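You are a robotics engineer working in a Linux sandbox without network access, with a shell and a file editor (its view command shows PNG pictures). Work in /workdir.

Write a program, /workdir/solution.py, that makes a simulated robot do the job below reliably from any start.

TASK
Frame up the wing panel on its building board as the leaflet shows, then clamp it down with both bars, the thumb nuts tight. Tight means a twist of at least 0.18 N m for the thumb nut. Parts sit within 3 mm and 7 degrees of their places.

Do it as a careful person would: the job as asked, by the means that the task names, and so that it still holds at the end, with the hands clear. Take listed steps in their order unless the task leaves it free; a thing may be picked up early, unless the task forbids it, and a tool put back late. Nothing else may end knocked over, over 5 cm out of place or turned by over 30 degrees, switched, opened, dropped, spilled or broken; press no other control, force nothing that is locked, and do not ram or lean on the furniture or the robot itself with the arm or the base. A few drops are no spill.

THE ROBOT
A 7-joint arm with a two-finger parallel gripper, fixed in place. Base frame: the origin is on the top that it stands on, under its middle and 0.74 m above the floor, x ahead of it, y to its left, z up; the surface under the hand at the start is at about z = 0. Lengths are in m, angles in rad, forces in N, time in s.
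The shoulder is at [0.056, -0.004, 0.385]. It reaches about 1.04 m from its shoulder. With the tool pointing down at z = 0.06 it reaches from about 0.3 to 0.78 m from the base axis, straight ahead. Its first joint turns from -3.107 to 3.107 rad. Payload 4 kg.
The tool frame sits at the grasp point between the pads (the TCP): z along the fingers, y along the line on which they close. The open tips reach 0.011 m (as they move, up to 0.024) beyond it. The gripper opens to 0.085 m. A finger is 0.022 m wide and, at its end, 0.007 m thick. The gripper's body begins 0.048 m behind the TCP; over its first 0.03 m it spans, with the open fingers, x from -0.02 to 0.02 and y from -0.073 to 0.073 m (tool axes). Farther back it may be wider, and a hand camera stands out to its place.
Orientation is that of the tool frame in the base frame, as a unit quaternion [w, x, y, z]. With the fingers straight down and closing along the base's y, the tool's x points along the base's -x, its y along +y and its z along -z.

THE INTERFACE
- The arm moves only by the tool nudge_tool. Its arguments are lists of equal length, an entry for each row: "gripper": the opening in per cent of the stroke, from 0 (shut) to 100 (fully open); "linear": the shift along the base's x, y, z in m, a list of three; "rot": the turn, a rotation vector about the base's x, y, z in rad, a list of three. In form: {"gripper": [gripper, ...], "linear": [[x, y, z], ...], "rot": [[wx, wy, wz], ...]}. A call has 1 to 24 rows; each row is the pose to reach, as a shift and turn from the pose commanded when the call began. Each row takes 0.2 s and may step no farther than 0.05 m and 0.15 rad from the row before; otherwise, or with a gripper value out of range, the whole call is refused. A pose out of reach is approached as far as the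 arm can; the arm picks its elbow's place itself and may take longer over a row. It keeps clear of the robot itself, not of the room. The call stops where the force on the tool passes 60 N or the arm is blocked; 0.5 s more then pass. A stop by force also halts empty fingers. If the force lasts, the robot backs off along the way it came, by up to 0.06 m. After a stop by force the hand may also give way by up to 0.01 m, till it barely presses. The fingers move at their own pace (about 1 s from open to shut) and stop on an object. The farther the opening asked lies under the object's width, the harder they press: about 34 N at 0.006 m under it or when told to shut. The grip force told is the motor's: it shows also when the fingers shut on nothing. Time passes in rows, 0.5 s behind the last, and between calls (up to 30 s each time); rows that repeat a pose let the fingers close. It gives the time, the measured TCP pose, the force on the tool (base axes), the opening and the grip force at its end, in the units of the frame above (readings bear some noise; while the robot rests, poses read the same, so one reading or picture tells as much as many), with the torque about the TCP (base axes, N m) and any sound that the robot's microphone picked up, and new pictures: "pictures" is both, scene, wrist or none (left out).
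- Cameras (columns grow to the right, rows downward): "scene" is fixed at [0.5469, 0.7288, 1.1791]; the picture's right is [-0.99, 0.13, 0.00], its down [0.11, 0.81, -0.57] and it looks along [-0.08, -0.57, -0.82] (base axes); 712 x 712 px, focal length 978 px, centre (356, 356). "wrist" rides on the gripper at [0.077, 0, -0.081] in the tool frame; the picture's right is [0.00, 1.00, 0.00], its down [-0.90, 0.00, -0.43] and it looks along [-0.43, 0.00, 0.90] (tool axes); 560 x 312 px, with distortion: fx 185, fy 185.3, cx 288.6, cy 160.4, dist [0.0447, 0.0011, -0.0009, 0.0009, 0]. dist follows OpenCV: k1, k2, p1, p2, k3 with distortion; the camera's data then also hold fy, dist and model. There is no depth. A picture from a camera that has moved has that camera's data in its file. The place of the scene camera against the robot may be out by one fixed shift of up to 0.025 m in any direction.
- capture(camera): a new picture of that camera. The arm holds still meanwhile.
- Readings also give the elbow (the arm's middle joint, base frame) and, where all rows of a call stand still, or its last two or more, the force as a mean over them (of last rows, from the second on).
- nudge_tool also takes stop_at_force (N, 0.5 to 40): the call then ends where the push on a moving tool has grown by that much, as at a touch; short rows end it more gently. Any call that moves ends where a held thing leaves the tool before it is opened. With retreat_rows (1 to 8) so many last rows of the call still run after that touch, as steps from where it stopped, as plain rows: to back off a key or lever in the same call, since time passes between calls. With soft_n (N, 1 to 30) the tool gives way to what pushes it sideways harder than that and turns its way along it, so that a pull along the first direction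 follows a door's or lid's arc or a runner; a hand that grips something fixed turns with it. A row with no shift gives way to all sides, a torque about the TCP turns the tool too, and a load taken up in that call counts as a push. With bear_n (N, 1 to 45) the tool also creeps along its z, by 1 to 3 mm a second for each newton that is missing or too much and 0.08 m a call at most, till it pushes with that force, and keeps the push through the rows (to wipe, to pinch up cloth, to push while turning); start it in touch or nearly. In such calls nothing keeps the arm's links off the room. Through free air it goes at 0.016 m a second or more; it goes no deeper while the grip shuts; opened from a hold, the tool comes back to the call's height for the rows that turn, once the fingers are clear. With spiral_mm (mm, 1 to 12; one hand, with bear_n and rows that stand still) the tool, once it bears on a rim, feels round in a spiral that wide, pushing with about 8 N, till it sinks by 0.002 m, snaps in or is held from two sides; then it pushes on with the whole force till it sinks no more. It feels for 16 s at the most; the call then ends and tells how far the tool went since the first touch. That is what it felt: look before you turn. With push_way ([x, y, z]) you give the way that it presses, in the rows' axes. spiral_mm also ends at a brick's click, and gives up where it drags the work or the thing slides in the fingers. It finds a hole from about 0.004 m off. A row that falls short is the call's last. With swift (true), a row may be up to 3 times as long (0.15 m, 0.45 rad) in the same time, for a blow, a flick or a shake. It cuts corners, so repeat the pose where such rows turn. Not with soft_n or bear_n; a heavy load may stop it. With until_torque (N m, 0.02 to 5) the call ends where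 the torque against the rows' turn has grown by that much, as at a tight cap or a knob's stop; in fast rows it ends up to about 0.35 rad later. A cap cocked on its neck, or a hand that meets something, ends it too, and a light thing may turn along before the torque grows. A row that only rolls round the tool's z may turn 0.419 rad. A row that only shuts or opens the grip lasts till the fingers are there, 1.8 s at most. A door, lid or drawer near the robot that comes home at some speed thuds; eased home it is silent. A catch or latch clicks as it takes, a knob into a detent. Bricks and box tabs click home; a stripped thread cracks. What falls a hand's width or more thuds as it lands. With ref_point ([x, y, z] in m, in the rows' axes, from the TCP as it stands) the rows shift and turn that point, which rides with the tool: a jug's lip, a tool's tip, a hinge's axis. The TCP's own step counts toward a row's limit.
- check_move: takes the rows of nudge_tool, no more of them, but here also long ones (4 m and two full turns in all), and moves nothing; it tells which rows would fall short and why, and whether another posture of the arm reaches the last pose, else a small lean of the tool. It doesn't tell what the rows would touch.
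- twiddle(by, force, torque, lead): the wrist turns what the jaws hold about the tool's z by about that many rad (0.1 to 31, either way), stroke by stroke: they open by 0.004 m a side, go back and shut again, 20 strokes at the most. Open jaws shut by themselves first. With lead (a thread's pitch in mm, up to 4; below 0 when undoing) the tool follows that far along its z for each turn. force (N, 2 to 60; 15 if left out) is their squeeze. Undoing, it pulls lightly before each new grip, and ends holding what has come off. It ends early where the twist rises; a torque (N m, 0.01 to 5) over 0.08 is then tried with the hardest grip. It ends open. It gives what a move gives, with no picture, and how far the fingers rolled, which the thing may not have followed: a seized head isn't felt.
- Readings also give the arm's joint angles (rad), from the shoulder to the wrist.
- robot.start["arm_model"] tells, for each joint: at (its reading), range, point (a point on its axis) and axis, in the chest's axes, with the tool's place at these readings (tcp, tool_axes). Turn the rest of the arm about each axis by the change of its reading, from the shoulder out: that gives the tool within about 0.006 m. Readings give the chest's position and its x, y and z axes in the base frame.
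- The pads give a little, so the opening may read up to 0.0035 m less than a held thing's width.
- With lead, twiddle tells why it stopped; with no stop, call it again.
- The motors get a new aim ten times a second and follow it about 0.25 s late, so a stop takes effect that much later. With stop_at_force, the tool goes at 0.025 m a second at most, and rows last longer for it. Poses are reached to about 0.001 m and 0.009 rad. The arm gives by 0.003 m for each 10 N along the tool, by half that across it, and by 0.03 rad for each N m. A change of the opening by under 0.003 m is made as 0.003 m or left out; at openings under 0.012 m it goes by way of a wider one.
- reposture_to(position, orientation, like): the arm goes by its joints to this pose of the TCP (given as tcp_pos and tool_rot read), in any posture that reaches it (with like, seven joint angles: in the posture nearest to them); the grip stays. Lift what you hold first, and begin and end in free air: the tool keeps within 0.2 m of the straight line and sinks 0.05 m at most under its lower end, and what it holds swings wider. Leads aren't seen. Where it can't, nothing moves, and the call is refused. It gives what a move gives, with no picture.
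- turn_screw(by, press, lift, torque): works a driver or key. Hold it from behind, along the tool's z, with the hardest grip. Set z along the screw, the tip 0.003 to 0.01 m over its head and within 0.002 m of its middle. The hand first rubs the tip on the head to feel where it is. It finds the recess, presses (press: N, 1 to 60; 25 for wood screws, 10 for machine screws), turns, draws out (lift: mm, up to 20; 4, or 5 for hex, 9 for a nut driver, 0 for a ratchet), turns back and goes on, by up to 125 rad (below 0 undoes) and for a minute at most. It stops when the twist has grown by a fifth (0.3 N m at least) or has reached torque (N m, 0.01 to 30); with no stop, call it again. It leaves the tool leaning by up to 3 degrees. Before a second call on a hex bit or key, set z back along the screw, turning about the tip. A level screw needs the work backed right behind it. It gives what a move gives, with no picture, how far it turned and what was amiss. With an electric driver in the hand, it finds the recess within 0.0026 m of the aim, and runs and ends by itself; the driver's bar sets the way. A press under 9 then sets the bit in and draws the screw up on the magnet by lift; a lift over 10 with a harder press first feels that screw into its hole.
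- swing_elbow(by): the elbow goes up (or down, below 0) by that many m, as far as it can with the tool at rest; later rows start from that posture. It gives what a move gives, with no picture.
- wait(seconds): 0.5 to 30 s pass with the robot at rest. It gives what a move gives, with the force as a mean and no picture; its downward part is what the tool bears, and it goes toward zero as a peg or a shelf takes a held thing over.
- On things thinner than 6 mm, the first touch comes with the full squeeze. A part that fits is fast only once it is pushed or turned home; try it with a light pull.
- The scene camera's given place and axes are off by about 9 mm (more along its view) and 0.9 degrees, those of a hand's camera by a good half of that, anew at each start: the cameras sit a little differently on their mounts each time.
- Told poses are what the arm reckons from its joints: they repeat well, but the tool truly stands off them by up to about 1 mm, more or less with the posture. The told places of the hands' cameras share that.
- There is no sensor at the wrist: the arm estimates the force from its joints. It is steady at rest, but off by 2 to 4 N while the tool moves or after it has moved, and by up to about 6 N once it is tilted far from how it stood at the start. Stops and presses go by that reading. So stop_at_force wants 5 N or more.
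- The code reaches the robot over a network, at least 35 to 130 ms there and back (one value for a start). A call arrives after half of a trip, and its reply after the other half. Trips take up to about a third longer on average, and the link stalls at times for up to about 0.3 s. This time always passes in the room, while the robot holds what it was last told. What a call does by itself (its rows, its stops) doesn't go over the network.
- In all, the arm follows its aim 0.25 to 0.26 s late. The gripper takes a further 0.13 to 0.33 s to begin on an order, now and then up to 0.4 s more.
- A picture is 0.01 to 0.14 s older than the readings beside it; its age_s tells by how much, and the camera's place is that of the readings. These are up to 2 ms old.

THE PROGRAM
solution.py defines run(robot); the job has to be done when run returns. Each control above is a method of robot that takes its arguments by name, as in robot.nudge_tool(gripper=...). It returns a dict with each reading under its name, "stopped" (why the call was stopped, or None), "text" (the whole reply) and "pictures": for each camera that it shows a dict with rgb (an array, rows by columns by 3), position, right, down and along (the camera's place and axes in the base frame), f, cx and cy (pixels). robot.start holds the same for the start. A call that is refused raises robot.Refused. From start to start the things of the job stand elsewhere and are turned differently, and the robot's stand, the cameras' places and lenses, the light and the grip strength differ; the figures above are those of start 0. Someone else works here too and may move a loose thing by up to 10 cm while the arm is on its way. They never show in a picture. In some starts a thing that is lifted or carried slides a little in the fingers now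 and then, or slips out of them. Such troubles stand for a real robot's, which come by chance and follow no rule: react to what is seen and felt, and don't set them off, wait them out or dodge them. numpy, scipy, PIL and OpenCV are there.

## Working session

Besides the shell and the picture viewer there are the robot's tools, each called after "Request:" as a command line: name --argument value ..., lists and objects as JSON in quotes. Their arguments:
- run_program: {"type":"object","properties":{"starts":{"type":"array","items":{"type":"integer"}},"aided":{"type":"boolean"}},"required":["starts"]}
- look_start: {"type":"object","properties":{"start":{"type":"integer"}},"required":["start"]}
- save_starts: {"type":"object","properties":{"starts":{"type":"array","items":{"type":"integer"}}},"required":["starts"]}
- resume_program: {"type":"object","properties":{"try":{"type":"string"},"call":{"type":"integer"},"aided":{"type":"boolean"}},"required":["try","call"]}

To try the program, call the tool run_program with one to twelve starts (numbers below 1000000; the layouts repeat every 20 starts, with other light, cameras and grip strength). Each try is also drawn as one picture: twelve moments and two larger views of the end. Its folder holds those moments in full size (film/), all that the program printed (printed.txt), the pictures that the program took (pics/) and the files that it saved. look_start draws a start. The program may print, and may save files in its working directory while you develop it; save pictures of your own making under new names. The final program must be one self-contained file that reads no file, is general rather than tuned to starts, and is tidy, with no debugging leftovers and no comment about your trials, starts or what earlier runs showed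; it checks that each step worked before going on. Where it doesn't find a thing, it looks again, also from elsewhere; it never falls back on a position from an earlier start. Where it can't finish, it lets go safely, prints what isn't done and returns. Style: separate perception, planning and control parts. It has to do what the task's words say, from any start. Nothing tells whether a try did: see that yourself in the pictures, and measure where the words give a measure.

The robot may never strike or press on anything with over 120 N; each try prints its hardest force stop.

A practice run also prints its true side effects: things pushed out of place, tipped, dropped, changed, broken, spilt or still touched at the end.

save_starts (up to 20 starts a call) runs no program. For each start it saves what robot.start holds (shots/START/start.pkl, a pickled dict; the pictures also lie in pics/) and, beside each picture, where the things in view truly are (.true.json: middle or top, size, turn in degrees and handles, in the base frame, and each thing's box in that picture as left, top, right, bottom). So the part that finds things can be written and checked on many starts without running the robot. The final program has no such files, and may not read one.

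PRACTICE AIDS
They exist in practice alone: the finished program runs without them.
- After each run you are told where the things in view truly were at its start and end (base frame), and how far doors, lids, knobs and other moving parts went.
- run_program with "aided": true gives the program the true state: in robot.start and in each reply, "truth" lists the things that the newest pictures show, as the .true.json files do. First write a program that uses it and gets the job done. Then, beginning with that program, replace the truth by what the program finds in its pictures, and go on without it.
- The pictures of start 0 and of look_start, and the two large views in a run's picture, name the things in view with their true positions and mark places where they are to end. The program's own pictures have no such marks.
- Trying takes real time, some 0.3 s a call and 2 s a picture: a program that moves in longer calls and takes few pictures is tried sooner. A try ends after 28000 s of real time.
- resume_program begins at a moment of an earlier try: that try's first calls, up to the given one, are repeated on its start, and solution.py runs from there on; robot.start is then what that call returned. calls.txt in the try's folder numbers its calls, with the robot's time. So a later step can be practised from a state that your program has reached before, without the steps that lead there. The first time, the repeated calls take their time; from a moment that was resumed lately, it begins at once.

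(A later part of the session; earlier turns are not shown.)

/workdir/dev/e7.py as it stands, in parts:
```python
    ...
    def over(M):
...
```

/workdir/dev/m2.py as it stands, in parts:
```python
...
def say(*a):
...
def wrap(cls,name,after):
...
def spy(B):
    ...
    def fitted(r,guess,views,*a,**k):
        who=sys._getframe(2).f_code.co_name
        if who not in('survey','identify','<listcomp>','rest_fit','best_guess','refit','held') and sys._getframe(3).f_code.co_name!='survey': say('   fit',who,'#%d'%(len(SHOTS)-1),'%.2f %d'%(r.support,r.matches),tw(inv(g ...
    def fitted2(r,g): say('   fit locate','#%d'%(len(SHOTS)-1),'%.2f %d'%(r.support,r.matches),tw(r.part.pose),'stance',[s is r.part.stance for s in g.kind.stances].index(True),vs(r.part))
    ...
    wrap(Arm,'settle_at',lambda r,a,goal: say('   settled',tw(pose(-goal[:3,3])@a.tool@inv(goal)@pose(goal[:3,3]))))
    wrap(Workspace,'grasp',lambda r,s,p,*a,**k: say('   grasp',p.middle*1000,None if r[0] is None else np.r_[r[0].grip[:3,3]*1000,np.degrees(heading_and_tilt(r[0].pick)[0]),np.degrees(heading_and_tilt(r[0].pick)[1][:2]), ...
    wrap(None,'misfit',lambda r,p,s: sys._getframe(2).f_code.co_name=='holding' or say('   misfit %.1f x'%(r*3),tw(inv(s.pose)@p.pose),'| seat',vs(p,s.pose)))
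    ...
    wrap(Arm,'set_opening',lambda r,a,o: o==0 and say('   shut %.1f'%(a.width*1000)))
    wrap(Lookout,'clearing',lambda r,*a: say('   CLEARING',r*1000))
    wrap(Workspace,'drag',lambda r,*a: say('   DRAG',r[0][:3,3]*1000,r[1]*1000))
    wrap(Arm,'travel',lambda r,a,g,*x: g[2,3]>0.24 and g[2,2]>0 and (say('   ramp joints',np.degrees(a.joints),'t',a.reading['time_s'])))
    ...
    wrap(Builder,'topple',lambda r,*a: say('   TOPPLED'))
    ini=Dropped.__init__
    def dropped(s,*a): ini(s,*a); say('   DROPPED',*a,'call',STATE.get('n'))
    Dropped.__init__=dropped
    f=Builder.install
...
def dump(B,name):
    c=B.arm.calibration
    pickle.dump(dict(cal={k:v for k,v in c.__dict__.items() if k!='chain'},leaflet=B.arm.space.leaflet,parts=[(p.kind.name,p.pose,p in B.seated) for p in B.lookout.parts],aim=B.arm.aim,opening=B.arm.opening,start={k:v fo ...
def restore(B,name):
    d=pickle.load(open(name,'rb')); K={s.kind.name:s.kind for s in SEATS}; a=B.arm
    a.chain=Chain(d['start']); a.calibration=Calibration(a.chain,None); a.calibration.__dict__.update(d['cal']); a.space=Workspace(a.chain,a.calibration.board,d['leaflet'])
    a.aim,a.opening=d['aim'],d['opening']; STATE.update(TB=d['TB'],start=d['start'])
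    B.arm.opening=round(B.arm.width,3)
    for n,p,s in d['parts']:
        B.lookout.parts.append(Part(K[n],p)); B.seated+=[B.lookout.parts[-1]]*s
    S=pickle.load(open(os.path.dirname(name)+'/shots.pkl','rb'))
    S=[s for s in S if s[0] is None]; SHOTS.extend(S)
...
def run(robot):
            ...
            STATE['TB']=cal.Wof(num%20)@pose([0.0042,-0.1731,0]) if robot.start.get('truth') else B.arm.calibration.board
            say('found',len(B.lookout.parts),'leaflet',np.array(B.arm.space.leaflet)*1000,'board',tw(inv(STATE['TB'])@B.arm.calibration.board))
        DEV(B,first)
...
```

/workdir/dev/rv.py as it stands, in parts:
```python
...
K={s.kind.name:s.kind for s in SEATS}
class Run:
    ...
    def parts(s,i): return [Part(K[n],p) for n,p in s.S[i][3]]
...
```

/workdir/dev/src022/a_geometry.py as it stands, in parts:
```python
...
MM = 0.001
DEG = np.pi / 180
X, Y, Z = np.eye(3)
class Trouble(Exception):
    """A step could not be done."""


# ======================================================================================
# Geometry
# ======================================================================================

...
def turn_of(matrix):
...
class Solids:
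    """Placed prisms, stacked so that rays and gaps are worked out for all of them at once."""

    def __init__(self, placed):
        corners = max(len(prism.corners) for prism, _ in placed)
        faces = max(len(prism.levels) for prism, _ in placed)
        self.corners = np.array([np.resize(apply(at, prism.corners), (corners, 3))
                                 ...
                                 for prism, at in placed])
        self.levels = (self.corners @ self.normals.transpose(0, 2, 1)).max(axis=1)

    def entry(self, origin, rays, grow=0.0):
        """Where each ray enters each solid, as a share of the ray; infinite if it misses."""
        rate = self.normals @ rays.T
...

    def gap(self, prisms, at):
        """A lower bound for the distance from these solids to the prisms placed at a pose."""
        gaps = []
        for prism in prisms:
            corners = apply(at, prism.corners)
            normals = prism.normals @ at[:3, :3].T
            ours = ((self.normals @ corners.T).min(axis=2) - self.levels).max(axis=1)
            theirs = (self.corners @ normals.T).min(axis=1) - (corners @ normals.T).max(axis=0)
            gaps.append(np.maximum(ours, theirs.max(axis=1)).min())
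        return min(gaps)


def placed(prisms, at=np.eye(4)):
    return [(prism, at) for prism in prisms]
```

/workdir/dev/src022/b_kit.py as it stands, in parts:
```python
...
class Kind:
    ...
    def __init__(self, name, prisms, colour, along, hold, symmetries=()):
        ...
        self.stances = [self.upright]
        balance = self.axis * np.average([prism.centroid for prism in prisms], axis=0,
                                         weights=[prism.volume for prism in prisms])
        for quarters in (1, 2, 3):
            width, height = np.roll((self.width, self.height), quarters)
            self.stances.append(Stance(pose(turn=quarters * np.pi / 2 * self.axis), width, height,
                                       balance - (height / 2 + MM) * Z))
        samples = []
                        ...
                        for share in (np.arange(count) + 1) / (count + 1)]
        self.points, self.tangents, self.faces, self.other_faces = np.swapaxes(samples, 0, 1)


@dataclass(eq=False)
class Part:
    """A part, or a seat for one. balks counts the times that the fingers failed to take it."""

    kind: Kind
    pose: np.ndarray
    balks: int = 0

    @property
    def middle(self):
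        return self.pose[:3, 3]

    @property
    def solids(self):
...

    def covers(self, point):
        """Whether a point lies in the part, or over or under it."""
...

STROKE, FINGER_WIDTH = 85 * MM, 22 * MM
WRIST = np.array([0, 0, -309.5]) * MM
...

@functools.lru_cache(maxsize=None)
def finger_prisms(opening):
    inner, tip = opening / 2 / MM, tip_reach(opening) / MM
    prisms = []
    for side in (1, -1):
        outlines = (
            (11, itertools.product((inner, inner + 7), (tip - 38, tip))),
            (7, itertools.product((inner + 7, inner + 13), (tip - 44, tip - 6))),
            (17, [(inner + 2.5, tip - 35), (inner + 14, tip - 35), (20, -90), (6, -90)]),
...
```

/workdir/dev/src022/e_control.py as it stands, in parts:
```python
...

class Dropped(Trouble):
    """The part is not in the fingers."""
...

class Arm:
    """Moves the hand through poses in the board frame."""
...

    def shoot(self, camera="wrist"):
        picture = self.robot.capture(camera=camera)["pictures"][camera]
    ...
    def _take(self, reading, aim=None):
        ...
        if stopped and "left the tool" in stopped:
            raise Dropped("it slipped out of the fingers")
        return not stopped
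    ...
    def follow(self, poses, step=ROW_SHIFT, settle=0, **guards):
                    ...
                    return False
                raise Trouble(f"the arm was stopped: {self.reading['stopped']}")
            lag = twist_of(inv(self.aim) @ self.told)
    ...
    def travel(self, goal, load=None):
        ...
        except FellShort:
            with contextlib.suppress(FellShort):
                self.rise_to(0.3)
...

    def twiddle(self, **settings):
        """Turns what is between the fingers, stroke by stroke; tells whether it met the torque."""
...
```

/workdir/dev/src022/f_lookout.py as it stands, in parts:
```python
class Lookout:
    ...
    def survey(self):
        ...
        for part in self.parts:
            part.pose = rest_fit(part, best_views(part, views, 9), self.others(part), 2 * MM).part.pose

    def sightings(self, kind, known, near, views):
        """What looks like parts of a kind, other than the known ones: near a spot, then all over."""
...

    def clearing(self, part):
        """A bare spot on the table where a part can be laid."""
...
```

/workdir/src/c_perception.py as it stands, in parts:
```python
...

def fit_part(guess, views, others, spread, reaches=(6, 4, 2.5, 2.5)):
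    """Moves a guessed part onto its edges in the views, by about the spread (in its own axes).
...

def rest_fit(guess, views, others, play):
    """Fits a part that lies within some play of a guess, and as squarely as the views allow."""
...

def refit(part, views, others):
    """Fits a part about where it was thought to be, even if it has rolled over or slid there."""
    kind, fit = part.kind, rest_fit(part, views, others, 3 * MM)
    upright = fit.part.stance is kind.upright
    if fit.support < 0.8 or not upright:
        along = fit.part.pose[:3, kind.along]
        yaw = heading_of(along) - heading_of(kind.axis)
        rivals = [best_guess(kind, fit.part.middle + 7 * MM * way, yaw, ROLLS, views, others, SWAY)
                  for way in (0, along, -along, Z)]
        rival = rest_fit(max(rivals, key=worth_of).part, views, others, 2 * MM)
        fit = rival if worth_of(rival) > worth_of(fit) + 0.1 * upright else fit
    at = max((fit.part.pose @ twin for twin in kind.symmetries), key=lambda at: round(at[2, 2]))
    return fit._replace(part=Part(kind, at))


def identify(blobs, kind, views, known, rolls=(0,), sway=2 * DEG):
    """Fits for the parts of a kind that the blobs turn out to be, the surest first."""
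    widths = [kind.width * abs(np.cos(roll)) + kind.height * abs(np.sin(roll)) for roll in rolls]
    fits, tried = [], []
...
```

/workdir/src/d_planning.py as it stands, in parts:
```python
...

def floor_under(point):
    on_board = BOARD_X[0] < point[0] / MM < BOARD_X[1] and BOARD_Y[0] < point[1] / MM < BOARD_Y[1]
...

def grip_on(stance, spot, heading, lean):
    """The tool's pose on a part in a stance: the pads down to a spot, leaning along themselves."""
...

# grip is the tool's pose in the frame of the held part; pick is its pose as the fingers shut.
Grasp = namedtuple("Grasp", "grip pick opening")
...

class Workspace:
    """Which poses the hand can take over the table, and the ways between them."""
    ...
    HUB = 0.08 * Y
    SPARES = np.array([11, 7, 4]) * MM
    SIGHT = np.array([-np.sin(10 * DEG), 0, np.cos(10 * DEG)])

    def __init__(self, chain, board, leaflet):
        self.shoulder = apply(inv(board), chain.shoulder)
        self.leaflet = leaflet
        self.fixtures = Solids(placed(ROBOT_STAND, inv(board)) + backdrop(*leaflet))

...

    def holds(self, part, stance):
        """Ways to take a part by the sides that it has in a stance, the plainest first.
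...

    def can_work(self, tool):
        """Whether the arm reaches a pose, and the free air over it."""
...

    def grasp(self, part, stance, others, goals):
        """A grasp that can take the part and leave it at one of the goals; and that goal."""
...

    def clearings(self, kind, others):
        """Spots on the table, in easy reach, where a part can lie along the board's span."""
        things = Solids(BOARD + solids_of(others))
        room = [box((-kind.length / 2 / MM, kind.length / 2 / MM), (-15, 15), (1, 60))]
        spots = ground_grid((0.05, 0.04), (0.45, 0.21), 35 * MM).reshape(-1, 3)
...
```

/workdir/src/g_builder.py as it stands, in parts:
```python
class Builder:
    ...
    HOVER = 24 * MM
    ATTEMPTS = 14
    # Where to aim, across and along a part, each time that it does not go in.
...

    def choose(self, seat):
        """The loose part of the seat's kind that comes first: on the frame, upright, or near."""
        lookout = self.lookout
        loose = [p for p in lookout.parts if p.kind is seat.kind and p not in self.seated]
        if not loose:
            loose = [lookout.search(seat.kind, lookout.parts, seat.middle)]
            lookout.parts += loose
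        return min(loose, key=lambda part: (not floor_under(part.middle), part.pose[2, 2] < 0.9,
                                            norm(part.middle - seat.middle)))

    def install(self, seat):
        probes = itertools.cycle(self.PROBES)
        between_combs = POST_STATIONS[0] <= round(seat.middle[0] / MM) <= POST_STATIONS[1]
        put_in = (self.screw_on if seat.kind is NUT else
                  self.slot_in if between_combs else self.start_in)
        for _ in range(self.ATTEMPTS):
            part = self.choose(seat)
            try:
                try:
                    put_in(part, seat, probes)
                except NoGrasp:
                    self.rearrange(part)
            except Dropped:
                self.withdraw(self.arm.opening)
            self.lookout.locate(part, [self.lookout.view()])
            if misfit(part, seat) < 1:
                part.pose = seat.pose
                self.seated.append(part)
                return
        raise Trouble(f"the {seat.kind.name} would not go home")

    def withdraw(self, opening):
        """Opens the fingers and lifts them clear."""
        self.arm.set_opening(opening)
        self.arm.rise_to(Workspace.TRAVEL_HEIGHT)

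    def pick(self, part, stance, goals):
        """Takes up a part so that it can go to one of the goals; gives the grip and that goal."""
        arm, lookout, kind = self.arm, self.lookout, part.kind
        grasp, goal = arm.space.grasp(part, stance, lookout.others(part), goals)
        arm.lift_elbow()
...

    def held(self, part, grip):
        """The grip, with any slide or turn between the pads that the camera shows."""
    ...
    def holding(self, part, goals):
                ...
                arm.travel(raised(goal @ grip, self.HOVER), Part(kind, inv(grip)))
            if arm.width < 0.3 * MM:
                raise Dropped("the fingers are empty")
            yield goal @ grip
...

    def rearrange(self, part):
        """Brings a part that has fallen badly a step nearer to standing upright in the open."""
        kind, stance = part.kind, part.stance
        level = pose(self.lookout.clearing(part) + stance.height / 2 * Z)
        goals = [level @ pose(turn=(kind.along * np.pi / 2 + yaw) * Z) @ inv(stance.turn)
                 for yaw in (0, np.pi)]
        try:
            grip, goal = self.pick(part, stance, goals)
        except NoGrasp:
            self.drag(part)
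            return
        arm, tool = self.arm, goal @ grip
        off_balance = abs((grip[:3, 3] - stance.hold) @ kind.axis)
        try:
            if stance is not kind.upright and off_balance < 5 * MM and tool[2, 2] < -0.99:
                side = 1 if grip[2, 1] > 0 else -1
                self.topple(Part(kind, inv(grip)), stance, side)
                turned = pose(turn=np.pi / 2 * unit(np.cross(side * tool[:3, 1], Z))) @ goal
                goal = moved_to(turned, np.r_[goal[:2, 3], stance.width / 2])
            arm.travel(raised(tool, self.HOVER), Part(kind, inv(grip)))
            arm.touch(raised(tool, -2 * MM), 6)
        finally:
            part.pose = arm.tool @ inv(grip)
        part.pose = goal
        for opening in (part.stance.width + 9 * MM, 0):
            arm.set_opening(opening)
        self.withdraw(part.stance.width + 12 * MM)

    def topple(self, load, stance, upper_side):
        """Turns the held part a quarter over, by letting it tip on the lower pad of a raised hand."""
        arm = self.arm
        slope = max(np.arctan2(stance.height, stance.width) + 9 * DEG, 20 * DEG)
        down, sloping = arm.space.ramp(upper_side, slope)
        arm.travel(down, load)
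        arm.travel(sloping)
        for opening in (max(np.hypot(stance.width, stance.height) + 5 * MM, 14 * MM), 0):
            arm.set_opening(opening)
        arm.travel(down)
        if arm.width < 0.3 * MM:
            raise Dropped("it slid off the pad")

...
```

View /workdir/v/a.png

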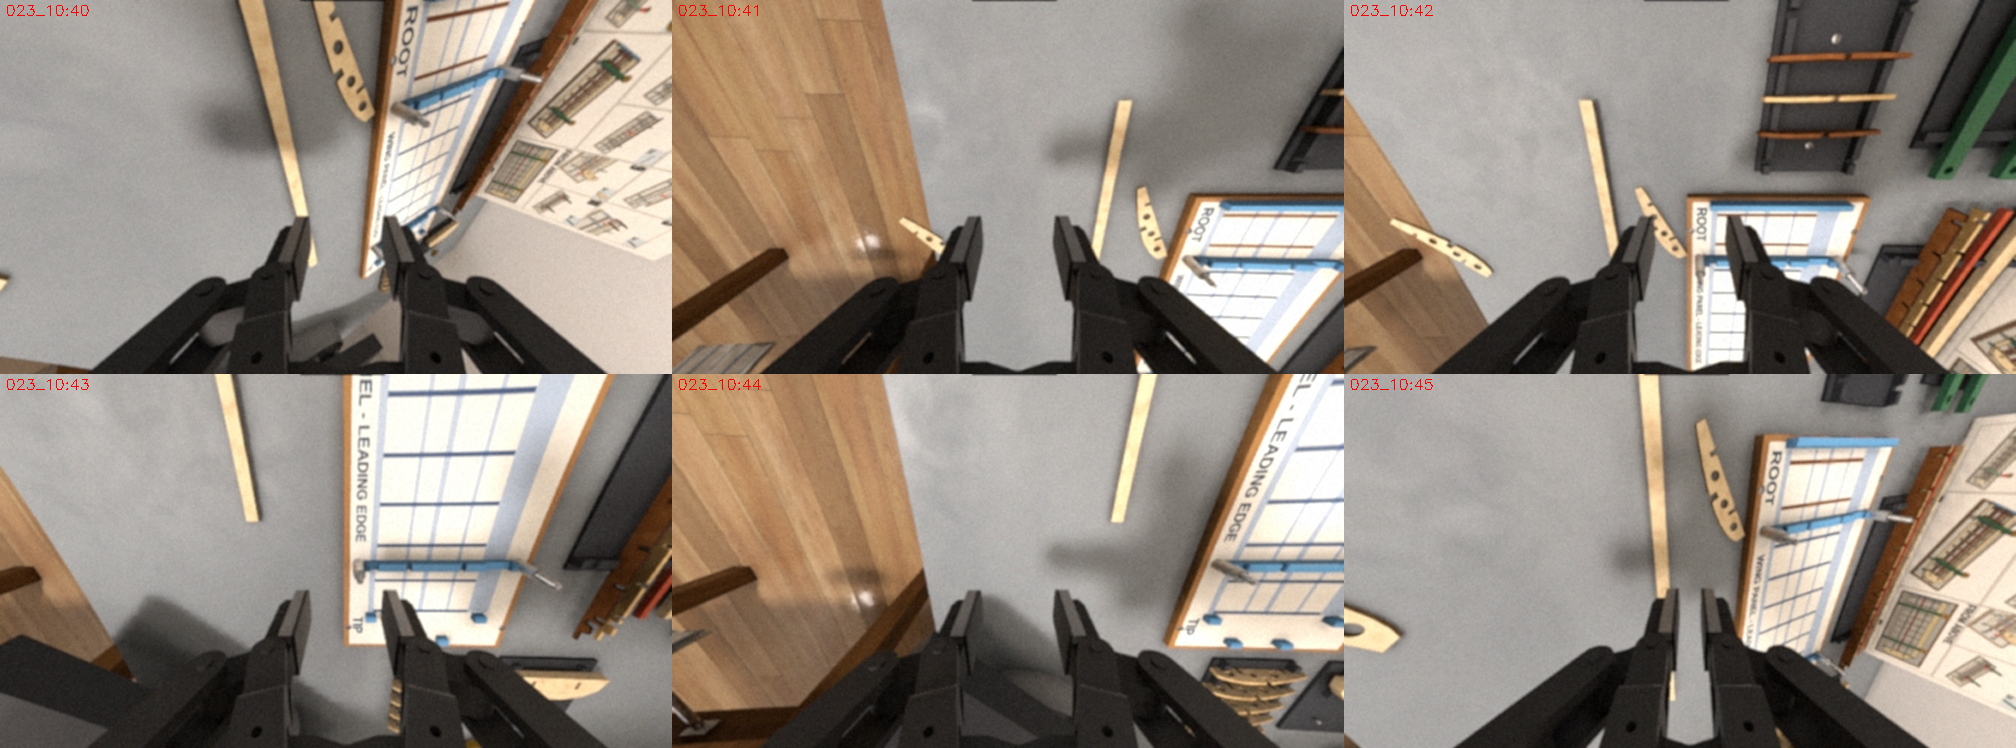

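```bash
cd /workdir/src; python - <<'E'
def sub(f,a,b):
    s=open(f).read(); assert s.count(a)==1,(f,a,s.count(a)); open(f,'w').write(s.replace(a,b))
def between(f,a,b,new):
    s=open(f).read(); i=s.index(a); j=s.index(b,i) if b else len(s); open(f,'w').write(s[:i]+new+s[j:])

# ---- geometry
between('a_geometry.py','    def gap(self, prisms, at):','def placed(','''    def gap(self, prisms, at):
        """A lower bound for the distance from these solids to the prisms placed at a pose."""
        gaps = [self.FAR]
        for prism in prisms:
            corners = apply(at, prism.corners)
            near = ((corners.min(axis=0) < self.highs) & (corners.max(axis=0) > self.lows)).all(axis=1)
            if near.any():
                normals = prism.normals @ at[:3, :3].T
                ours = (self.normals[near] @ corners.T).min(axis=2) - self.levels[near]
                theirs = (self.corners[near] @ normals.T).min(axis=1) - (corners @ normals.T).max(axis=0)
                gaps.append(np.maximum(ours.max(axis=1), theirs.max(axis=1)).min())
        return min(gaps)

    def top_at(self, point):
        """The height of the highest of these solids over or under a point."""
        return 1 - self.entry(np.r_[point[:2], 1], -Z[None]).min()


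''')
sub('a_geometry.py','''at once."""

    def __init__(self, placed):''','''at once."""

    FAR = 25 * MM

    def __init__(self, placed):''')
sub('a_geometry.py','''        self.levels = (self.corners @ self.normals.transpose(0, 2, 1)).max(axis=1)
''','''        self.levels = (self.corners @ self.normals.transpose(0, 2, 1)).max(axis=1)
        self.lows = self.corners.min(axis=1) - self.FAR
        self.highs = self.corners.max(axis=1) + self.FAR
''')
sub('a_geometry.py','''    """A step could not be done."""
''','''    """A step could not be done."""


class Setback(Trouble):
    """An attempt went wrong, and another may be made."""
''')

# ---- kit
sub('b_kit.py','''        balance = self.axis * np.average([prism.centroid for prism in prisms], axis=0,
                                         weights=[prism.volume for prism in prisms])
''','''        self.balance = np.average([prism.centroid for prism in prisms], axis=0,
                                  weights=[prism.volume for prism in prisms])
''')
sub('b_kit.py','''                                       balance - (height / 2 + MM) * Z))''','''                                       self.balance * self.axis - (height / 2 + MM) * Z))''')
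sub('b_kit.py','''np.swapaxes(samples, 0, 1)

''','''np.swapaxes(samples, 0, 1)

    def rests(self):
        """The poses in which it lies steady, with its long axis level, on a top at z = 0."""
        section = (self.corners - self.balance) * (1 - self.axis)
        ring = section[ConvexHull(section[:, [self.across, 2]]).vertices]
        for start, end in zip(ring, np.roll(ring, -1, axis=0)):
            side = unit(end - start)
            if start @ side < 0 < end @ side:
                down = start - (start @ side) * side
                rest = pose(turn=np.arctan2(np.cross(Z, down) @ self.axis, -down[2]) * self.axis)
                yield raised(rest, -apply(rest, self.corners)[:, 2].min())

''')
sub('b_kit.py','''    def covers(self, point):''','''    @property
    def bottom(self):
        return apply(self.pose, self.kind.corners)[:, 2].min()

    def covers(self, point):''')
sub('b_kit.py','''STROKE, FINGER_WIDTH =''','''# The piece of rack that goes with a part as it is laid out: how far its plate reaches along and
# across the part, where its two rails cross the part, and how high they stand.
Cradle = namedtuple("Cradle", "along across rails top")
CRADLES = {
    **dict.fromkeys((MAIN_SPAR, REAR_SPAR), Cradle((-133, 109), (-12, 12), (-126, 102), 16)),
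    **dict.fromkeys((TRAILING_EDGE, LEADING_EDGE, STRINGER),
                    Cradle((-117, 125), (-15, 17), (-110, 118), 16)),
    **dict.fromkeys((ROOT_RIB, WING_RIB), Cradle((-41, 44), (-13, 13), (-37, 39), 14.5)),
    TIP_BLOCK: Cradle((-58, 58), (-33, 99), (-35, 35), 12),
    BAR: Cradle((-61, 61), (-30, 30), (-50, 50), 12)}
PLATE_TOP, RAIL_WIDTH = 4, 7


def racks_under(parts):
    """The plates and the rails of the racks that carry the parts."""
    plates, rails = [], []
    for part in parts:
        kind, cradle = part.kind, CRADLES.get(part.kind)
        if cradle and part.bottom > 6 * MM:
            at = pose((*part.middle[:2], 0), heading_of(part.pose[:3, 0]) * Z)
            order = slice(None, None, 1 if kind.along == 0 else -1)
            plates.append((box(*(cradle.along, cradle.across)[order], (0, PLATE_TOP)), at))
            for rail, reach in itertools.product(cradle.rails, np.clip(cradle.across, -30, 30)):
                along = rail - RAIL_WIDTH / 2, rail + RAIL_WIDTH / 2
                across = np.sign(reach) * (kind.width / MM + 1) / 2, reach
                rails.append((box(*(along, across)[order], (0, cradle.top)), at))
    return plates, rails


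STROKE, FINGER_WIDTH =''')
open('b_kit.py','a').write('''

@functools.lru_cache(maxsize=None)
def jaw_prisms(opening):
    """The space between the pads."""
    inner, tip = opening / 2 / MM, tip_reach(opening) / MM
    return [box((-11, 11), (-inner, inner), (tip - 38, tip))]
''')

# ---- perception
between('c_perception.py','def fit_part(','def rest_fit(','''def fit_part(guess, views, others, spread, reaches=(6, 4, 2.5, 2.5), axes=np.eye(3)):
    """Moves a guessed part onto its edges in the views, by about the spread.

    The spread's shifts and turns go by the given axes in the part's frame. The fit's support is the
    share of the outline that the views bear out.
    """
    surroundings = Surroundings(others, guess.kind.paint)
    spread, basis = np.r_[spread, [0.4] * len(views)], np.kron(np.eye(2), axes)
    at, swell = guess.pose, np.zeros(len(views))
    for reach in reaches:
        outlines = [Outline(view, Part(guess.kind, at), surroundings) for view in views]
        places, shown, slopes = map(np.concatenate, zip(*(o.measure(at, reach) for o in outlines)))
        which = np.repeat(np.eye(len(views)), [len(o.points) for o in outlines], axis=0)
        slopes, misses = np.hstack([slopes @ basis, which]), places - which @ swell
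        step, _ = robust_step(slopes[shown], misses[shown], 0.45 * reach, 0.8,
                              np.r_[twist_of(inv(at) @ guess.pose) @ basis, -swell], spread)
        at, swell = at @ twisted(basis @ step[:6]), swell + step[6:]
    good = shown & (np.abs(misses - slopes @ step) < 0.9)
    return Fit(Part(guess.kind, at), good.sum() / max(len(good), 1), good.sum())


def yaw_of(part):
    return heading_of(part.pose[:3, part.kind.along]) - heading_of(part.kind.axis)


def table_fit(guess, views, others):
    """The best fit of a part that lies steady on the table, about where the guess does."""
    kind, fits = guess.kind, []
    spread = [3 * MM, 3 * MM, 0.3 * MM, 0.01 * DEG, 0.01 * DEG, 2 * DEG]
    for rest, flip in itertools.product(kind.rests(), (0, np.pi)):
        lying = Part(kind, pose((*guess.middle[:2], 0), (yaw_of(guess) + flip) * Z) @ rest)
        fit = fit_part(lying, views, others, spread, axes=rest[:3, :3].T)
        fits.append((worth_of(fit) + 0.05 * (flip == 0), fit))
    return max(fits, key=lambda pair: pair[0])[1]


''')
between('c_perception.py','def refit(','def identify(','''def refit(part, views, others):
    """Fits a part about where it was thought to be, even if it has rolled over or slid there."""
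    kind, fit = part.kind, rest_fit(part, views, others, 3 * MM)
    upright = fit.part.stance is kind.upright
    if fit.support < 0.8 or not upright:
        along = fit.part.pose[:3, kind.along]
        rivals = [best_guess(kind, fit.part.middle + 7 * MM * way, yaw_of(fit.part), ROLLS, views,
                             others, SWAY) for way in (0, along, -along, Z)]
        rival = rest_fit(max(rivals, key=worth_of).part, views, others, 2 * MM)
        fit = rival if worth_of(rival) > worth_of(fit) + 0.1 * upright else fit
    if fit.part.bottom < 2.5 * MM and abs(fit.part.pose[2, kind.along]) * kind.length < 3 * MM:
        rival = table_fit(fit.part, views, others)
        fit = rival if worth_of(rival) > worth_of(fit) - 0.12 else fit
    at = max((fit.part.pose @ twin for twin in kind.symmetries), key=lambda at: round(at[2, 2]))
    return fit._replace(part=Part(kind, at))


''')

# ---- planning
between('d_planning.py','def floor_under(','def grip_on(','''def is_over_board(point):
    return BOARD_X[0] < point[0] / MM < BOARD_X[1] and BOARD_Y[0] < point[1] / MM < BOARD_Y[1]


''')
between('d_planning.py',"# grip is the tool's pose in the frame",'class Workspace:','''# A place for the pads on a part: the frame that the hand is square to, the fingertips' spot in that
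# frame, the width to span, the opening to come with, and how much worse than the plainest it is.
Bite = namedtuple("Bite", "frame spot width opening cost")
# grip is the tool's pose in the frame of the held part; pick is its pose as the fingers shut.
Grasp = namedtuple("Grasp", "grip pick bite")


class NoGrasp(Trouble):
    """The part cannot be taken from where it lies."""


class Clutter:
    """What stands round a part, and where that leaves the fingers room."""

    SPARES = np.array([11, 7, 4]) * MM
    NEAR_SLIDES, FAR_SLIDES = (0, 3, 6, 12, 24, 38), (44, 60, 100, 140, 168)

    def __init__(self, racks, others):
        plates, rails = racks
        self.ground = Solids(TABLE + BOARD[:1] + plates)
        self.things = Solids(BOARD[1:] + rails + solids_of(others))
        self.parts = Solids(BOARD[1:2] + solids_of(others))

    def admits(self, tool, opening):
        opening = round(opening, 3)
        fingers = finger_prisms(opening)
        return (self.things.gap(fingers, tool) > 0.3 * MM and self.ground.gap(fingers, tool) > -2 * MM
                and self.parts.gap(jaw_prisms(opening), tool) > 0)

    def places(self, part, stance, slides):
        """Slides along a part, skews of the hand to it, and rises of the fingertips on it.

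        A part that has tipped over allows much skew, for the pads set it straight as they shut.
        """
        kind, level = part.kind, part.pose @ stance.turn
        if kind is NUT:
            slides = [0]
        tipped = np.arctan2(level[2, :3] @ np.cross(Z, kind.axis), level[2, 2]) / DEG
        skews = [0, 3, -3, 6, -6, 9, -9, *(-np.sign(tipped) * np.arange(15, abs(tipped) + 4, 5))]
        for slide, skew in itertools.product({way * s for s in slides for way in (1, -1)}, skews):
            is_plain = stance is kind.upright and abs(skew) <= 9
            for rise in (0,) if is_plain else (0, stance.height / 3 + 0.6 * MM):
                yield slide * MM, skew * DEG, rise, is_plain

    def bites(self, part, stance, slides):
        """The places where the pads have room to take a part by the sides it has in a stance."""
        kind, level = part.kind, part.pose @ stance.turn
        points = apply(inv(stance.turn), kind.points)
        favourite = (0, 0, 24, -24)[part.balks % 4] * MM
        for slide, skew, rise, is_plain in self.places(part, stance, slides):
            frame, spot = level @ pose(turn=skew * kind.axis), stance.hold + slide * kind.axis
            if abs(spot @ kind.axis) > kind.length / 2 - 6 * MM:
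                continue
            width = stance.width
            if not is_plain:
                section = points[np.abs((points - spot) @ kind.axis) < FINGER_WIDTH / 2, kind.across]
                spot[kind.across] = (section.min() + section.max()) / 2
                spot[2] += rise - np.ptp(section) / 2 * abs(np.sin(skew))
                width = np.ptp(section) * np.cos(skew) + stance.height * abs(np.sin(skew))
            point = apply(frame, spot)
            spot[2] += max(self.ground.top_at(point) - MM - point[2], 0)
            tool = frame @ grip_on(stance, spot, heading_of(kind.axis), 0)
            if self.admits(tool, width + self.SPARES[-1]):
                spare = next(spare for spare in self.SPARES if self.admits(tool, width + spare))
                cost = (abs(slide - favourite) + 3 * rise) / MM + 6 * min(abs(skew) / DEG, 12)
                yield Bite(frame, spot, width, width + spare, cost)

    def has_room(self, part, slides):
        return any(self.bites(part, part.stance, slides))


''')
sub('d_planning.py','''    SPARES = np.array([11, 7, 4]) * MM
    SIGHT''','''    SIGHT''')
sub('d_planning.py','''        self.leaflet = leaflet
''','''        self.leaflet, self.racks = leaflet, ([], [])
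''')
between('d_planning.py','    def holds(','    def can_work(','')
between('d_planning.py','    def grasp(','    def clearings(','''    def grasp(self, part, stance, others, goals, slides):
        """A grasp that can take the part and leave it at one of the goals; and that goal."""
        kind, clutter, level = part.kind, Clutter(self.racks, others), part.pose @ stance.turn
        is_round = kind is NUT and stance.width > stance.height
        headings = heading_of(kind.axis) + np.arange(0, 360, 15 if is_round else 180) * DEG
        rolls = {h: abs(self.stretch(level @ tool_pose(stance.hold, h))[2]) for h in headings}
        bites = list(clutter.bites(part, stance, slides)) if level[2, 2] > np.cos(50 * DEG) else []

        def suits(tool, opening):
            return (self.can_work(tool) and self.is_clear(tool, round(opening, 3), 3 * MM)
                    and clutter.admits(tool, opening))

        options = itertools.product(bites, headings, np.arange(-50, 51, 2.5))
        for bite, heading, lean in sorted(options, key=lambda o: o[0].cost + 4 * rolls[o[1]] + abs(o[2])):
            grip = grip_on(stance, bite.spot, heading, lean * DEG)
            for goal in goals if suits(bite.frame @ grip, bite.opening) else ():
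                if suits(goal @ stance.turn @ grip, stance.width + 4 * MM):
                    return Grasp(stance.turn @ grip, bite.frame @ grip, bite), goal
        raise NoGrasp(f"the {kind.name} cannot be taken from where it lies")

    def drags(self, part, others):
        """Ways to slide a part under the shut fingertips: their pose on it, and a shift.

        The shortest that leave room to take the part come first.
        """
        kind, clutter = part.kind, Clutter(self.racks, others)
        things = Solids(BOARD + sum(self.racks, []) + solids_of(others))
        tightest = min(things.gap(kind.prisms, part.pose), 0) - MM
        axis = part.pose[:3, kind.along]
        along = unit(axis * (1, 1, 0))
        across, edge = np.cross(Z, along), part.stance.width / 2
        pressers = [tool_pose(part.middle + slide * MM * axis + side * across + tip_reach(0) * Z,
                              heading_of(along) + quarters * np.pi / 2)
                    for slide in (0, 15, -15, 30, -30) for side in (0, edge, -edge)
                    for quarters in (0, 2, 1, 3)]

        def can_press(tool):
            return (things.gap(finger_prisms(0), tool) > 0.5 * MM and self.can_work(tool)
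                    and self.is_clear(tool, 0, 5 * MM))

        options = []
        for way in (across, -across, along, -along):
            free, roomy, option = list(filter(can_press, pressers)), 0, None
            for shift in np.outer(np.r_[3:30:3, 30:160:6], way * MM):
                moved = Part(kind, pose(shift) @ part.pose)
                free = [tool for tool in free if can_press(pose(shift) @ tool)]
                if roomy == 3 or not free or things.gap(kind.prisms, moved.pose) < tightest:
                    break
                roomy += clutter.has_room(moved, (0, 24, 44, 168))
                option = (-roomy, norm(shift) if roomy else -norm(shift)), free[0], shift
            options += [option] if option else []
        return [option[1:] for option in sorted(options, key=lambda option: option[0])]

''')
sub('d_planning.py','''        things = Solids(BOARD + solids_of(others))
        room =''','''        things = Solids(BOARD + sum(self.racks, []) + solids_of(others))
        room =''')

# ---- control
between('e_control.py','class Dropped(','class Arm:','''class FellShort(Setback):
    """The arm did not get to its aim."""


''')
sub('e_control.py','raise Dropped("it slipped out of the fingers")','raise Setback("the part slipped out of the fingers")')
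sub('e_control.py','raise Trouble(f"the arm was stopped','raise Setback(f"the arm was stopped')
sub('e_control.py','''    def twiddle(''','''    def pinch(self, width):
        """Shuts the fingers just far enough to hold something of about this width."""
        self.set_opening(width - 1.5 * MM)
        while self.reading["grasp_force"] < 3 and self.opening > 0:
            self.set_opening(self.opening - 3.2 * MM if self.opening > 12 * MM else 0)

    def twiddle(''')

# ---- lookout
sub('f_lookout.py','with contextlib.suppress(FellShort):','with contextlib.suppress(Setback):')
sub('f_lookout.py','''self.others(part), 2 * MM).part.pose
''','''self.others(part), 2 * MM).part.pose
        arm.space.racks = racks_under(self.parts)
''')
between('f_lookout.py','    def clearing(',None,'''    def clearings(self, part):
        """A few bare spots on the table where a part can be laid."""
        half_size = part.kind.length / 2 + 15 * MM, 35 * MM
        for looks in ([], self.NEAR_SIDE_LOOKS):
            self.table_views += self.views_of(self.looks_down(looks))
            spots = self.arm.space.clearings(part.kind, self.others(part))
            bare = (spot for spot in spots if is_bare(self.table_views, spot, half_size))
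            found = list(itertools.islice(bare, 4))
            if found:
                return found
        raise Trouble(f"there is no room to lay the {part.kind.name} down")
''')

# ---- builder
between('g_builder.py','    def choose(','    def held(','''    def choose(self, seat):
        """The loose part of the seat's kind to go on with.

        One that lies on the frame comes first, then one that stands ready. Of those that block one
        another, the fallen one is dealt with.
        """
        lookout = self.lookout
        loose = [p for p in lookout.parts if p.kind is seat.kind and p not in self.seated]
        if not loose:
            loose = [lookout.search(seat.kind, lookout.parts, seat.middle)]
            lookout.parts += loose

        def rank(part):
            clutter = Clutter(self.arm.space.racks, lookout.others(part))
            has_room = clutter.has_room(part, Clutter.NEAR_SLIDES)
            return (not is_over_board(part.middle), not has_room, has_room != (part.pose[2, 2] > 0.95),
                    norm(part.middle - seat.middle))

        return min(loose, key=rank)

    def install(self, seat):
        probes = itertools.cycle(self.PROBES)
        between_combs = POST_STATIONS[0] <= round(seat.middle[0] / MM) <= POST_STATIONS[1]
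        put_in = (self.screw_on if seat.kind is NUT else
                  self.slot_in if between_combs else self.start_in)
        for _ in range(self.ATTEMPTS):
            part = self.choose(seat)
            try:
                try:
                    put_in(part, seat, probes)
                except NoGrasp:
                    self.rearrange(part)
            except Setback:
                self.let_go()
            self.lookout.locate(part, [self.lookout.view()])
            if misfit(part, seat) < 1:
                part.pose = seat.pose
                self.seated.append(part)
                return
        raise Trouble(f"the {seat.kind.name} would not go home")

    def withdraw(self, opening):
        """Opens the fingers and lifts them clear."""
        self.arm.set_opening(opening)
        self.arm.rise_to(Workspace.TRAVEL_HEIGHT)

    def let_go(self):
        """Sets down whatever the fingers still hold, and lifts them clear."""
        arm = self.arm
        for _ in range(3):
            with contextlib.suppress(Setback):
                if arm.is_holding:
                    arm.touch(raised(arm.tool, tip_reach(0) - arm.tool[2, 3]), 8)
                self.withdraw(arm.width + 7 * MM if arm.is_holding else arm.opening)
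                return

    def pick(self, part, stance, goals, slides=Clutter.NEAR_SLIDES):
        """Takes up a part so that it can go to one of the goals; gives the grip and that goal."""
        arm, lookout, kind = self.arm, self.lookout, part.kind
        grasp, goal = arm.space.grasp(part, stance, lookout.others(part), goals, slides)
        arm.lift_elbow()
        arm.opening = round(grasp.bite.opening, 3)
        arm.travel(grasp.pick @ pose(-0.03 * Z))
        part.balks += 1
        spread = np.r_[[2 * MM] * 2, 0.3 * MM, [0.2 * DEG] * 2, 2 * MM / max(kind.length, 0.1)]
        spread[kind.along] /= 1 if kind.length < 0.2 else 20
        fit = fit_part(part, [lookout.view()], lookout.others(part), spread, axes=stance.turn[:3, :3])
        if fit.support < 0.5 or fit.matches < 10:
            raise Setback("the part is not where it was")
        pick = fit.part.pose @ inv(part.pose) @ grasp.pick
        part.pose = fit.part.pose
        arm.settle_at(pick @ pose(-0.02 * Z))
        if arm.touch(pick) > 2 * MM:
            raise Setback("the fingers met something on the way")
        if stance.height < 4 * MM:
            arm.pinch(grasp.bite.width)
        else:
            arm.set_opening(0)
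        if not arm.is_holding or stance is kind.upright and not -4.5 * MM < arm.width - stance.width < 2 * MM:
            self.withdraw(round(grasp.bite.opening, 3))
            raise Setback("the fingers did not shut on the part")
        part.balks = 0
        slip = apply(inv(pick), arm.tool[:3, 3])
        return grasp.grip @ pose((slip[0], 0, slip[2])), goal

''')
sub('g_builder.py','''            if arm.width < 0.3 * MM:
                raise Dropped("the fingers are empty")''','''            if not arm.is_holding:
                raise Setback("the fingers are empty")''')
sub('e_control.py','''    def shoot(''','''    @property
    def is_holding(self):
        return self.width > 0.3 * MM and self.reading["grasp_force"] >= 3

    def shoot(''')
between('g_builder.py','    def rearrange(',None,'''    def rearrange(self, part):
        """Brings a part that has fallen badly a step nearer to standing upright in the open."""
        try:
            self.lay_out(part)
        except NoGrasp:
            self.drag(part)

    def lay_out(self, part):
        """Takes a part to a bare spot, and on the way turns it a quarter toward upright.

        One that lies flat is toppled in the hand. One that stands on edge is let fall over.
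        """
        arm, kind, stance = self.arm, part.kind, part.stance
        is_turned, roll = stance is not kind.upright, -turn_of(stance.turn)
        on_edge = is_turned and stance.height > stance.width
        rest = pose((stance.height / 2 + 12 * MM * on_edge) * Z, roll - 40 * DEG * on_edge * unit(roll))
        goals = [pose(spot, (kind.along * np.pi / 2 + yaw) * Z) @ rest
                 for spot in self.lookout.clearings(part) for yaw in (0, np.pi)]
        grip, goal = self.pick(part, stance, goals, Clutter.NEAR_SLIDES + Clutter.FAR_SLIDES)
        tool, load = goal @ grip, Part(kind, inv(grip))
        is_square = tool[2, 2] < -0.99 and abs(arm.width - stance.width) < 1.5 * MM
        topples = (is_turned and not on_edge and is_square
                   and abs((grip[:3, 3] - kind.balance) @ kind.axis) < 7 * MM)
        try:
            if topples:
                side = 1 if grip[2, 1] > 0 else -1
                self.topple(load, stance, side)
                turned = pose(turn=np.pi / 2 * unit(np.cross(side * tool[:3, 1], Z))) @ goal
                goal = moved_to(turned, np.r_[goal[:2, 3], stance.width / 2])
            arm.travel(raised(tool, self.HOVER), load)
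            arm.touch(raised(tool, -MM), 8)
        finally:
            part.pose = arm.tool @ inv(grip)
        part.pose = moved_to(goal, np.r_[goal[:2, 3], min(stance.width / 2, goal[2, 3])]) if on_edge else goal
        opening = arm.width + (20 if on_edge else 9) * MM
        if topples:
            arm.set_opening(opening)
            arm.set_opening(0)
        self.withdraw(opening)

    def topple(self, load, stance, upper_side):
        """Turns the held part a quarter over, by letting it tip on the lower pad of a raised hand."""
        arm = self.arm
        slope = max(np.arctan2(stance.height, stance.width) + 9 * DEG, 20 * DEG)
        down, sloping = arm.space.ramp(upper_side, slope)
        arm.travel(down, load)
        arm.travel(sloping)
        for opening in (max(np.hypot(stance.width, stance.height) + 5 * MM, 14 * MM), 0):
            arm.set_opening(opening)
        arm.travel(down)
        if not arm.is_holding:
            raise Setback("the part slid off the pad")

    def drag(self, part):
        """Slides a part along under the fingertips, to where there is room to take it."""
        arm = self.arm
        drags = arm.space.drags(part, self.lookout.others(part))
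        if not drags:
            raise Trouble(f"the {part.kind.name} is stuck where the fingers cannot get at it")
        tool, shift = drags[part.balks // 2 % len(drags)]
        part.balks += 1
        arm.opening = 0.0
        arm.travel(raised(tool, self.HOVER))
        arm.touch(raised(tool, -MM), 8)
        arm.follow([pose(shift) @ arm.tool], step=3 * MM, bear_n=6)
        part.pose = pose(shift) @ part.pose
        self.withdraw(0)
''')
sub('g_builder.py','ATTEMPTS = 14','ATTEMPTS = 20')
E
grep -n "Dropped\|floor_under" *.py; cd ../dev; python - <<'E'
s=open('m2.py').read()
s=s.replace('''    ini=Dropped.__init__
    def dropped(s,*a): ini(s,*a); say('   DROPPED',*a,'call',STATE.get('n'))
    Dropped.__init__=dropped''','''    ini=Setback.__init__
    def dropped(s,*a): ini(s,*a); say('   DROPPED',*a,'call',STATE.get('n'))
    Setback.__init__=dropped''')
s=s.replace("r[0].opening*1000]","r[0].bite.opening*1000]")
s=s.replace('''wrap(Lookout,'clearing',lambda r,*a: say('   CLEARING',r*1000))''','''wrap(Lookout,'clearings',lambda r,*a: say('   CLEARING',r[0]*1000,len(r)))''')
s=s.replace('''wrap(Workspace,'drag',lambda r,*a: say('   DRAG',r[0][:3,3]*1000,r[1]*1000))''','''wrap(Workspace,'drags',lambda r,w,p,o: say('   DRAG balks',p.balks,*[(x[0][:3,3]*1000,x[1][:2]*1000) for x in r]))
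    wrap(Arm,'pinch',lambda r,a,w: say('   pinch %.1f asked %.1f got %.1f force %.1f'%(w*1000,a.opening*1000,a.width*1000,a.reading['grasp_force'])))''')
s=s.replace("'rest_fit','best_guess',","'rest_fit','best_guess','table_fit',")
s=s.replace("leaflet=B.arm.space.leaflet,","leaflet=B.arm.space.leaflet,home=STATE.get('home'),")
s=s.replace("            say('found',","            STATE['home']=[(p.kind.name,p.pose) for p in B.lookout.parts]\n            say('found',")
s=s.replace("    S=pickle.load(open(os.path.dirname(name)","    STATE['home']=d['home']; a.space.racks=racks_under([Part(K[n],p) for n,p in d['home']])\n    S=pickle.load(open(os.path.dirname(name)")
open('m2.py','w').write(s)
s=open('rv.py').read()
s=s.replace("d['leaflet'])\n","d['leaflet'])\n        s.space.racks=racks_under([Part(K[n],p) for n,p in d.get('home') or next(x[3] for x in s.S if x[3])])\n")
open('rv.py','w').write(s)
E
bash build.sh; cat t37.py; cat t32.py; python - <<'E'
from rv import *
for k in K.values(): print(k.name,[(round(np.degrees(turn_of(r)@k.axis)),round(r[2,3]*1000,1)) for r in k.rests()],k.balance*1000)
E
```

```text
from rv import *
import time
for n in ('019_start0','018_start10','014_start9','019_start3'):
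    try: R=Run(n)
    except Exception as e: print(n,repr(e)); continue
    P=[Part(K[a],b) for a,b,c in R.state['parts']]; last=len(R.S)-1
    print(n,'shots',len(R.S),'calls',R.state.get('n'))
    odd=[p for p in P if p.pose[2,2]<0.95]
    for p in odd:
        print('  ',p.kind.name,tw(p.pose))
        others=[q for q in P if q is not p]
        views=[R.view(i) for i in range(last-7,last+1)]
        views=best_views(p,views,5)
        t=time.time(); f=refit(p,views,others); print('   refit',tw(f.part.pose),f.support,f.matches,'%.1fs'%(time.time()-t),'stance',[s is f.part.stance for s in p.kind.stances].index(True))
        print('   truth',sorted([x for x in R.truth(last)],key=lambda x:norm(x[1]/1000-p.middle))[0])
        p.pose=f.part.pose
        seat=[s for s in SEATS if s.kind is p.kind][-1]
        t=time.time()
        try: g,goal=R.space.grasp(p,p.kind.upright,others,[raised(seat.pose,0.0065*(p.kind is TIP_BLOCK))]); print('   upright grasp',tw(g.grip),np.degrees(heading_and_tilt(g.pick)[1]),g.opening)
        except NoGrasp: print('   no upright grasp')
        print('   %.1fs'%(time.time()-t)); t=time.time()
        TV=[R.view(i) for i in range(27)]
        spot=None
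        for k,sp in enumerate(R.space.clearings(p.kind,others)):
            if is_bare(TV,sp,(p.kind.length/2+15*MM,35*MM)): spot=sp; break
        print('   clearing',spot,k,'%.1fs'%(time.time()-t)); t=time.time()
        st=p.stance; level=pose(spot+st.height/2*Z)
        goals=[level@pose(turn=(p.kind.along*np.pi/2+yaw)*Z)@inv(st.turn) for yaw in (0,np.pi)]
        try: g,goal=R.space.grasp(p,st,others,goals); print('   grasp',tw(g.grip),np.degrees(heading_and_tilt(g.pick)[1]),g.opening)
        except NoGrasp:
            print('   no grasp'); tool,shift=R.space.drag(p,others); print('   drag',tool[:3,3]*1000,shift*1000)
        print('   %.1fs'%(time.time()-t))
from rv import *
import time
for n in (1,2,4,9,14,17,18):
    R=Run('018_start%d'%n); P=R.parts(len(R.S)-1); seated=[p for p in P if any(misfit(p,s)[0]<0.002 for s in SEATS if s.kind is p.kind)]
    out=[]; t=time.time()
    for i,seat in enumerate(SEATS[3:],3):
        p=min((q for q in P if q.kind is seat.kind and q not in seated),key=lambda q:norm(q.middle-seat.middle))
        goals=[seat.pose@t_ for t_ in p.kind.symmetries]
        if p.kind is TIP_BLOCK: goals=[raised(seat.pose,0.0065)]
        if p.kind is NUT: goals=[raised(seat.pose,0.0065)@pose(turn=a*Z) for a in np.arange(0,360,30)*DEG]
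        g,goal=R.space.grasp(p,[q for q in P if q is not p],goals)
        out.append('%d:NONE'%i if g is None else '%d:%.0f'%(i,np.degrees(norm(heading_and_tilt(g.pick)[1]))))
        p.pose=seat.pose; seated.append(p)
    print(n,' '.join(out),'%.1fs'%(time.time()-t))
main spar [(0, np.float64(8.0)), (-90, np.float64(1.5)), (-180, np.float64(8.0)), (90, np.float64(1.5))] [-8.45  0.   -0.12]
rear spar [(0, np.float64(5.5)), (-90, np.float64(1.5)), (-180, np.float64(5.5)), (90, np.float64(1.5))] [-5.82  0.   -0.06]
trailing edge [(0, np.float64(3.5)), (-166, np.float64(0.7)), (90, np.float64(11.0))] [ 0.   -2.37 -1.08]
root rib [(0, np.float64(9.5)), (90, np.float64(1.5)), (180, np.float64(9.5)), (-90, np.float64(1.5))] [ 0.   -3.63 -1.45]
wing rib [(0, np.float64(9.5)), (90, np.float64(1.5)), (180, np.float64(9.5)), (-90, np.float64(1.5))] [ 0.   -3.63 -1.45]
leading edge [(-90, np.float64(3.0)), (103, np.float64(2.7)), (0, np.float64(5.3))] [ 0.    0.26 -0.63]
top stringer [(0, np.float64(3.5)), (-90, np.float64(2.5)), (-180, np.float64(3.5)), (90, np.float64(2.5))] [0. 0. 0.]
tip block [(0, np.float64(5.0)), (90, np.float64(18.6)), (180, np.float64(5.0)), (-90, np.float64(18.5))] [-2.12 -0.96  0.  ]
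bar [(0, np.float64(4.0)), (90, np.float64(7.0)), (180, np.float64(4.0)), (-90, np.float64(7.0))] [0. 0. 0.]
thumb nut [(-90, np.float64(12.8)), (0, np.float64(6.5)), (90, np.float64(12.8)), (180, np.float64(6.5))] [0.   0.   1.02]
```

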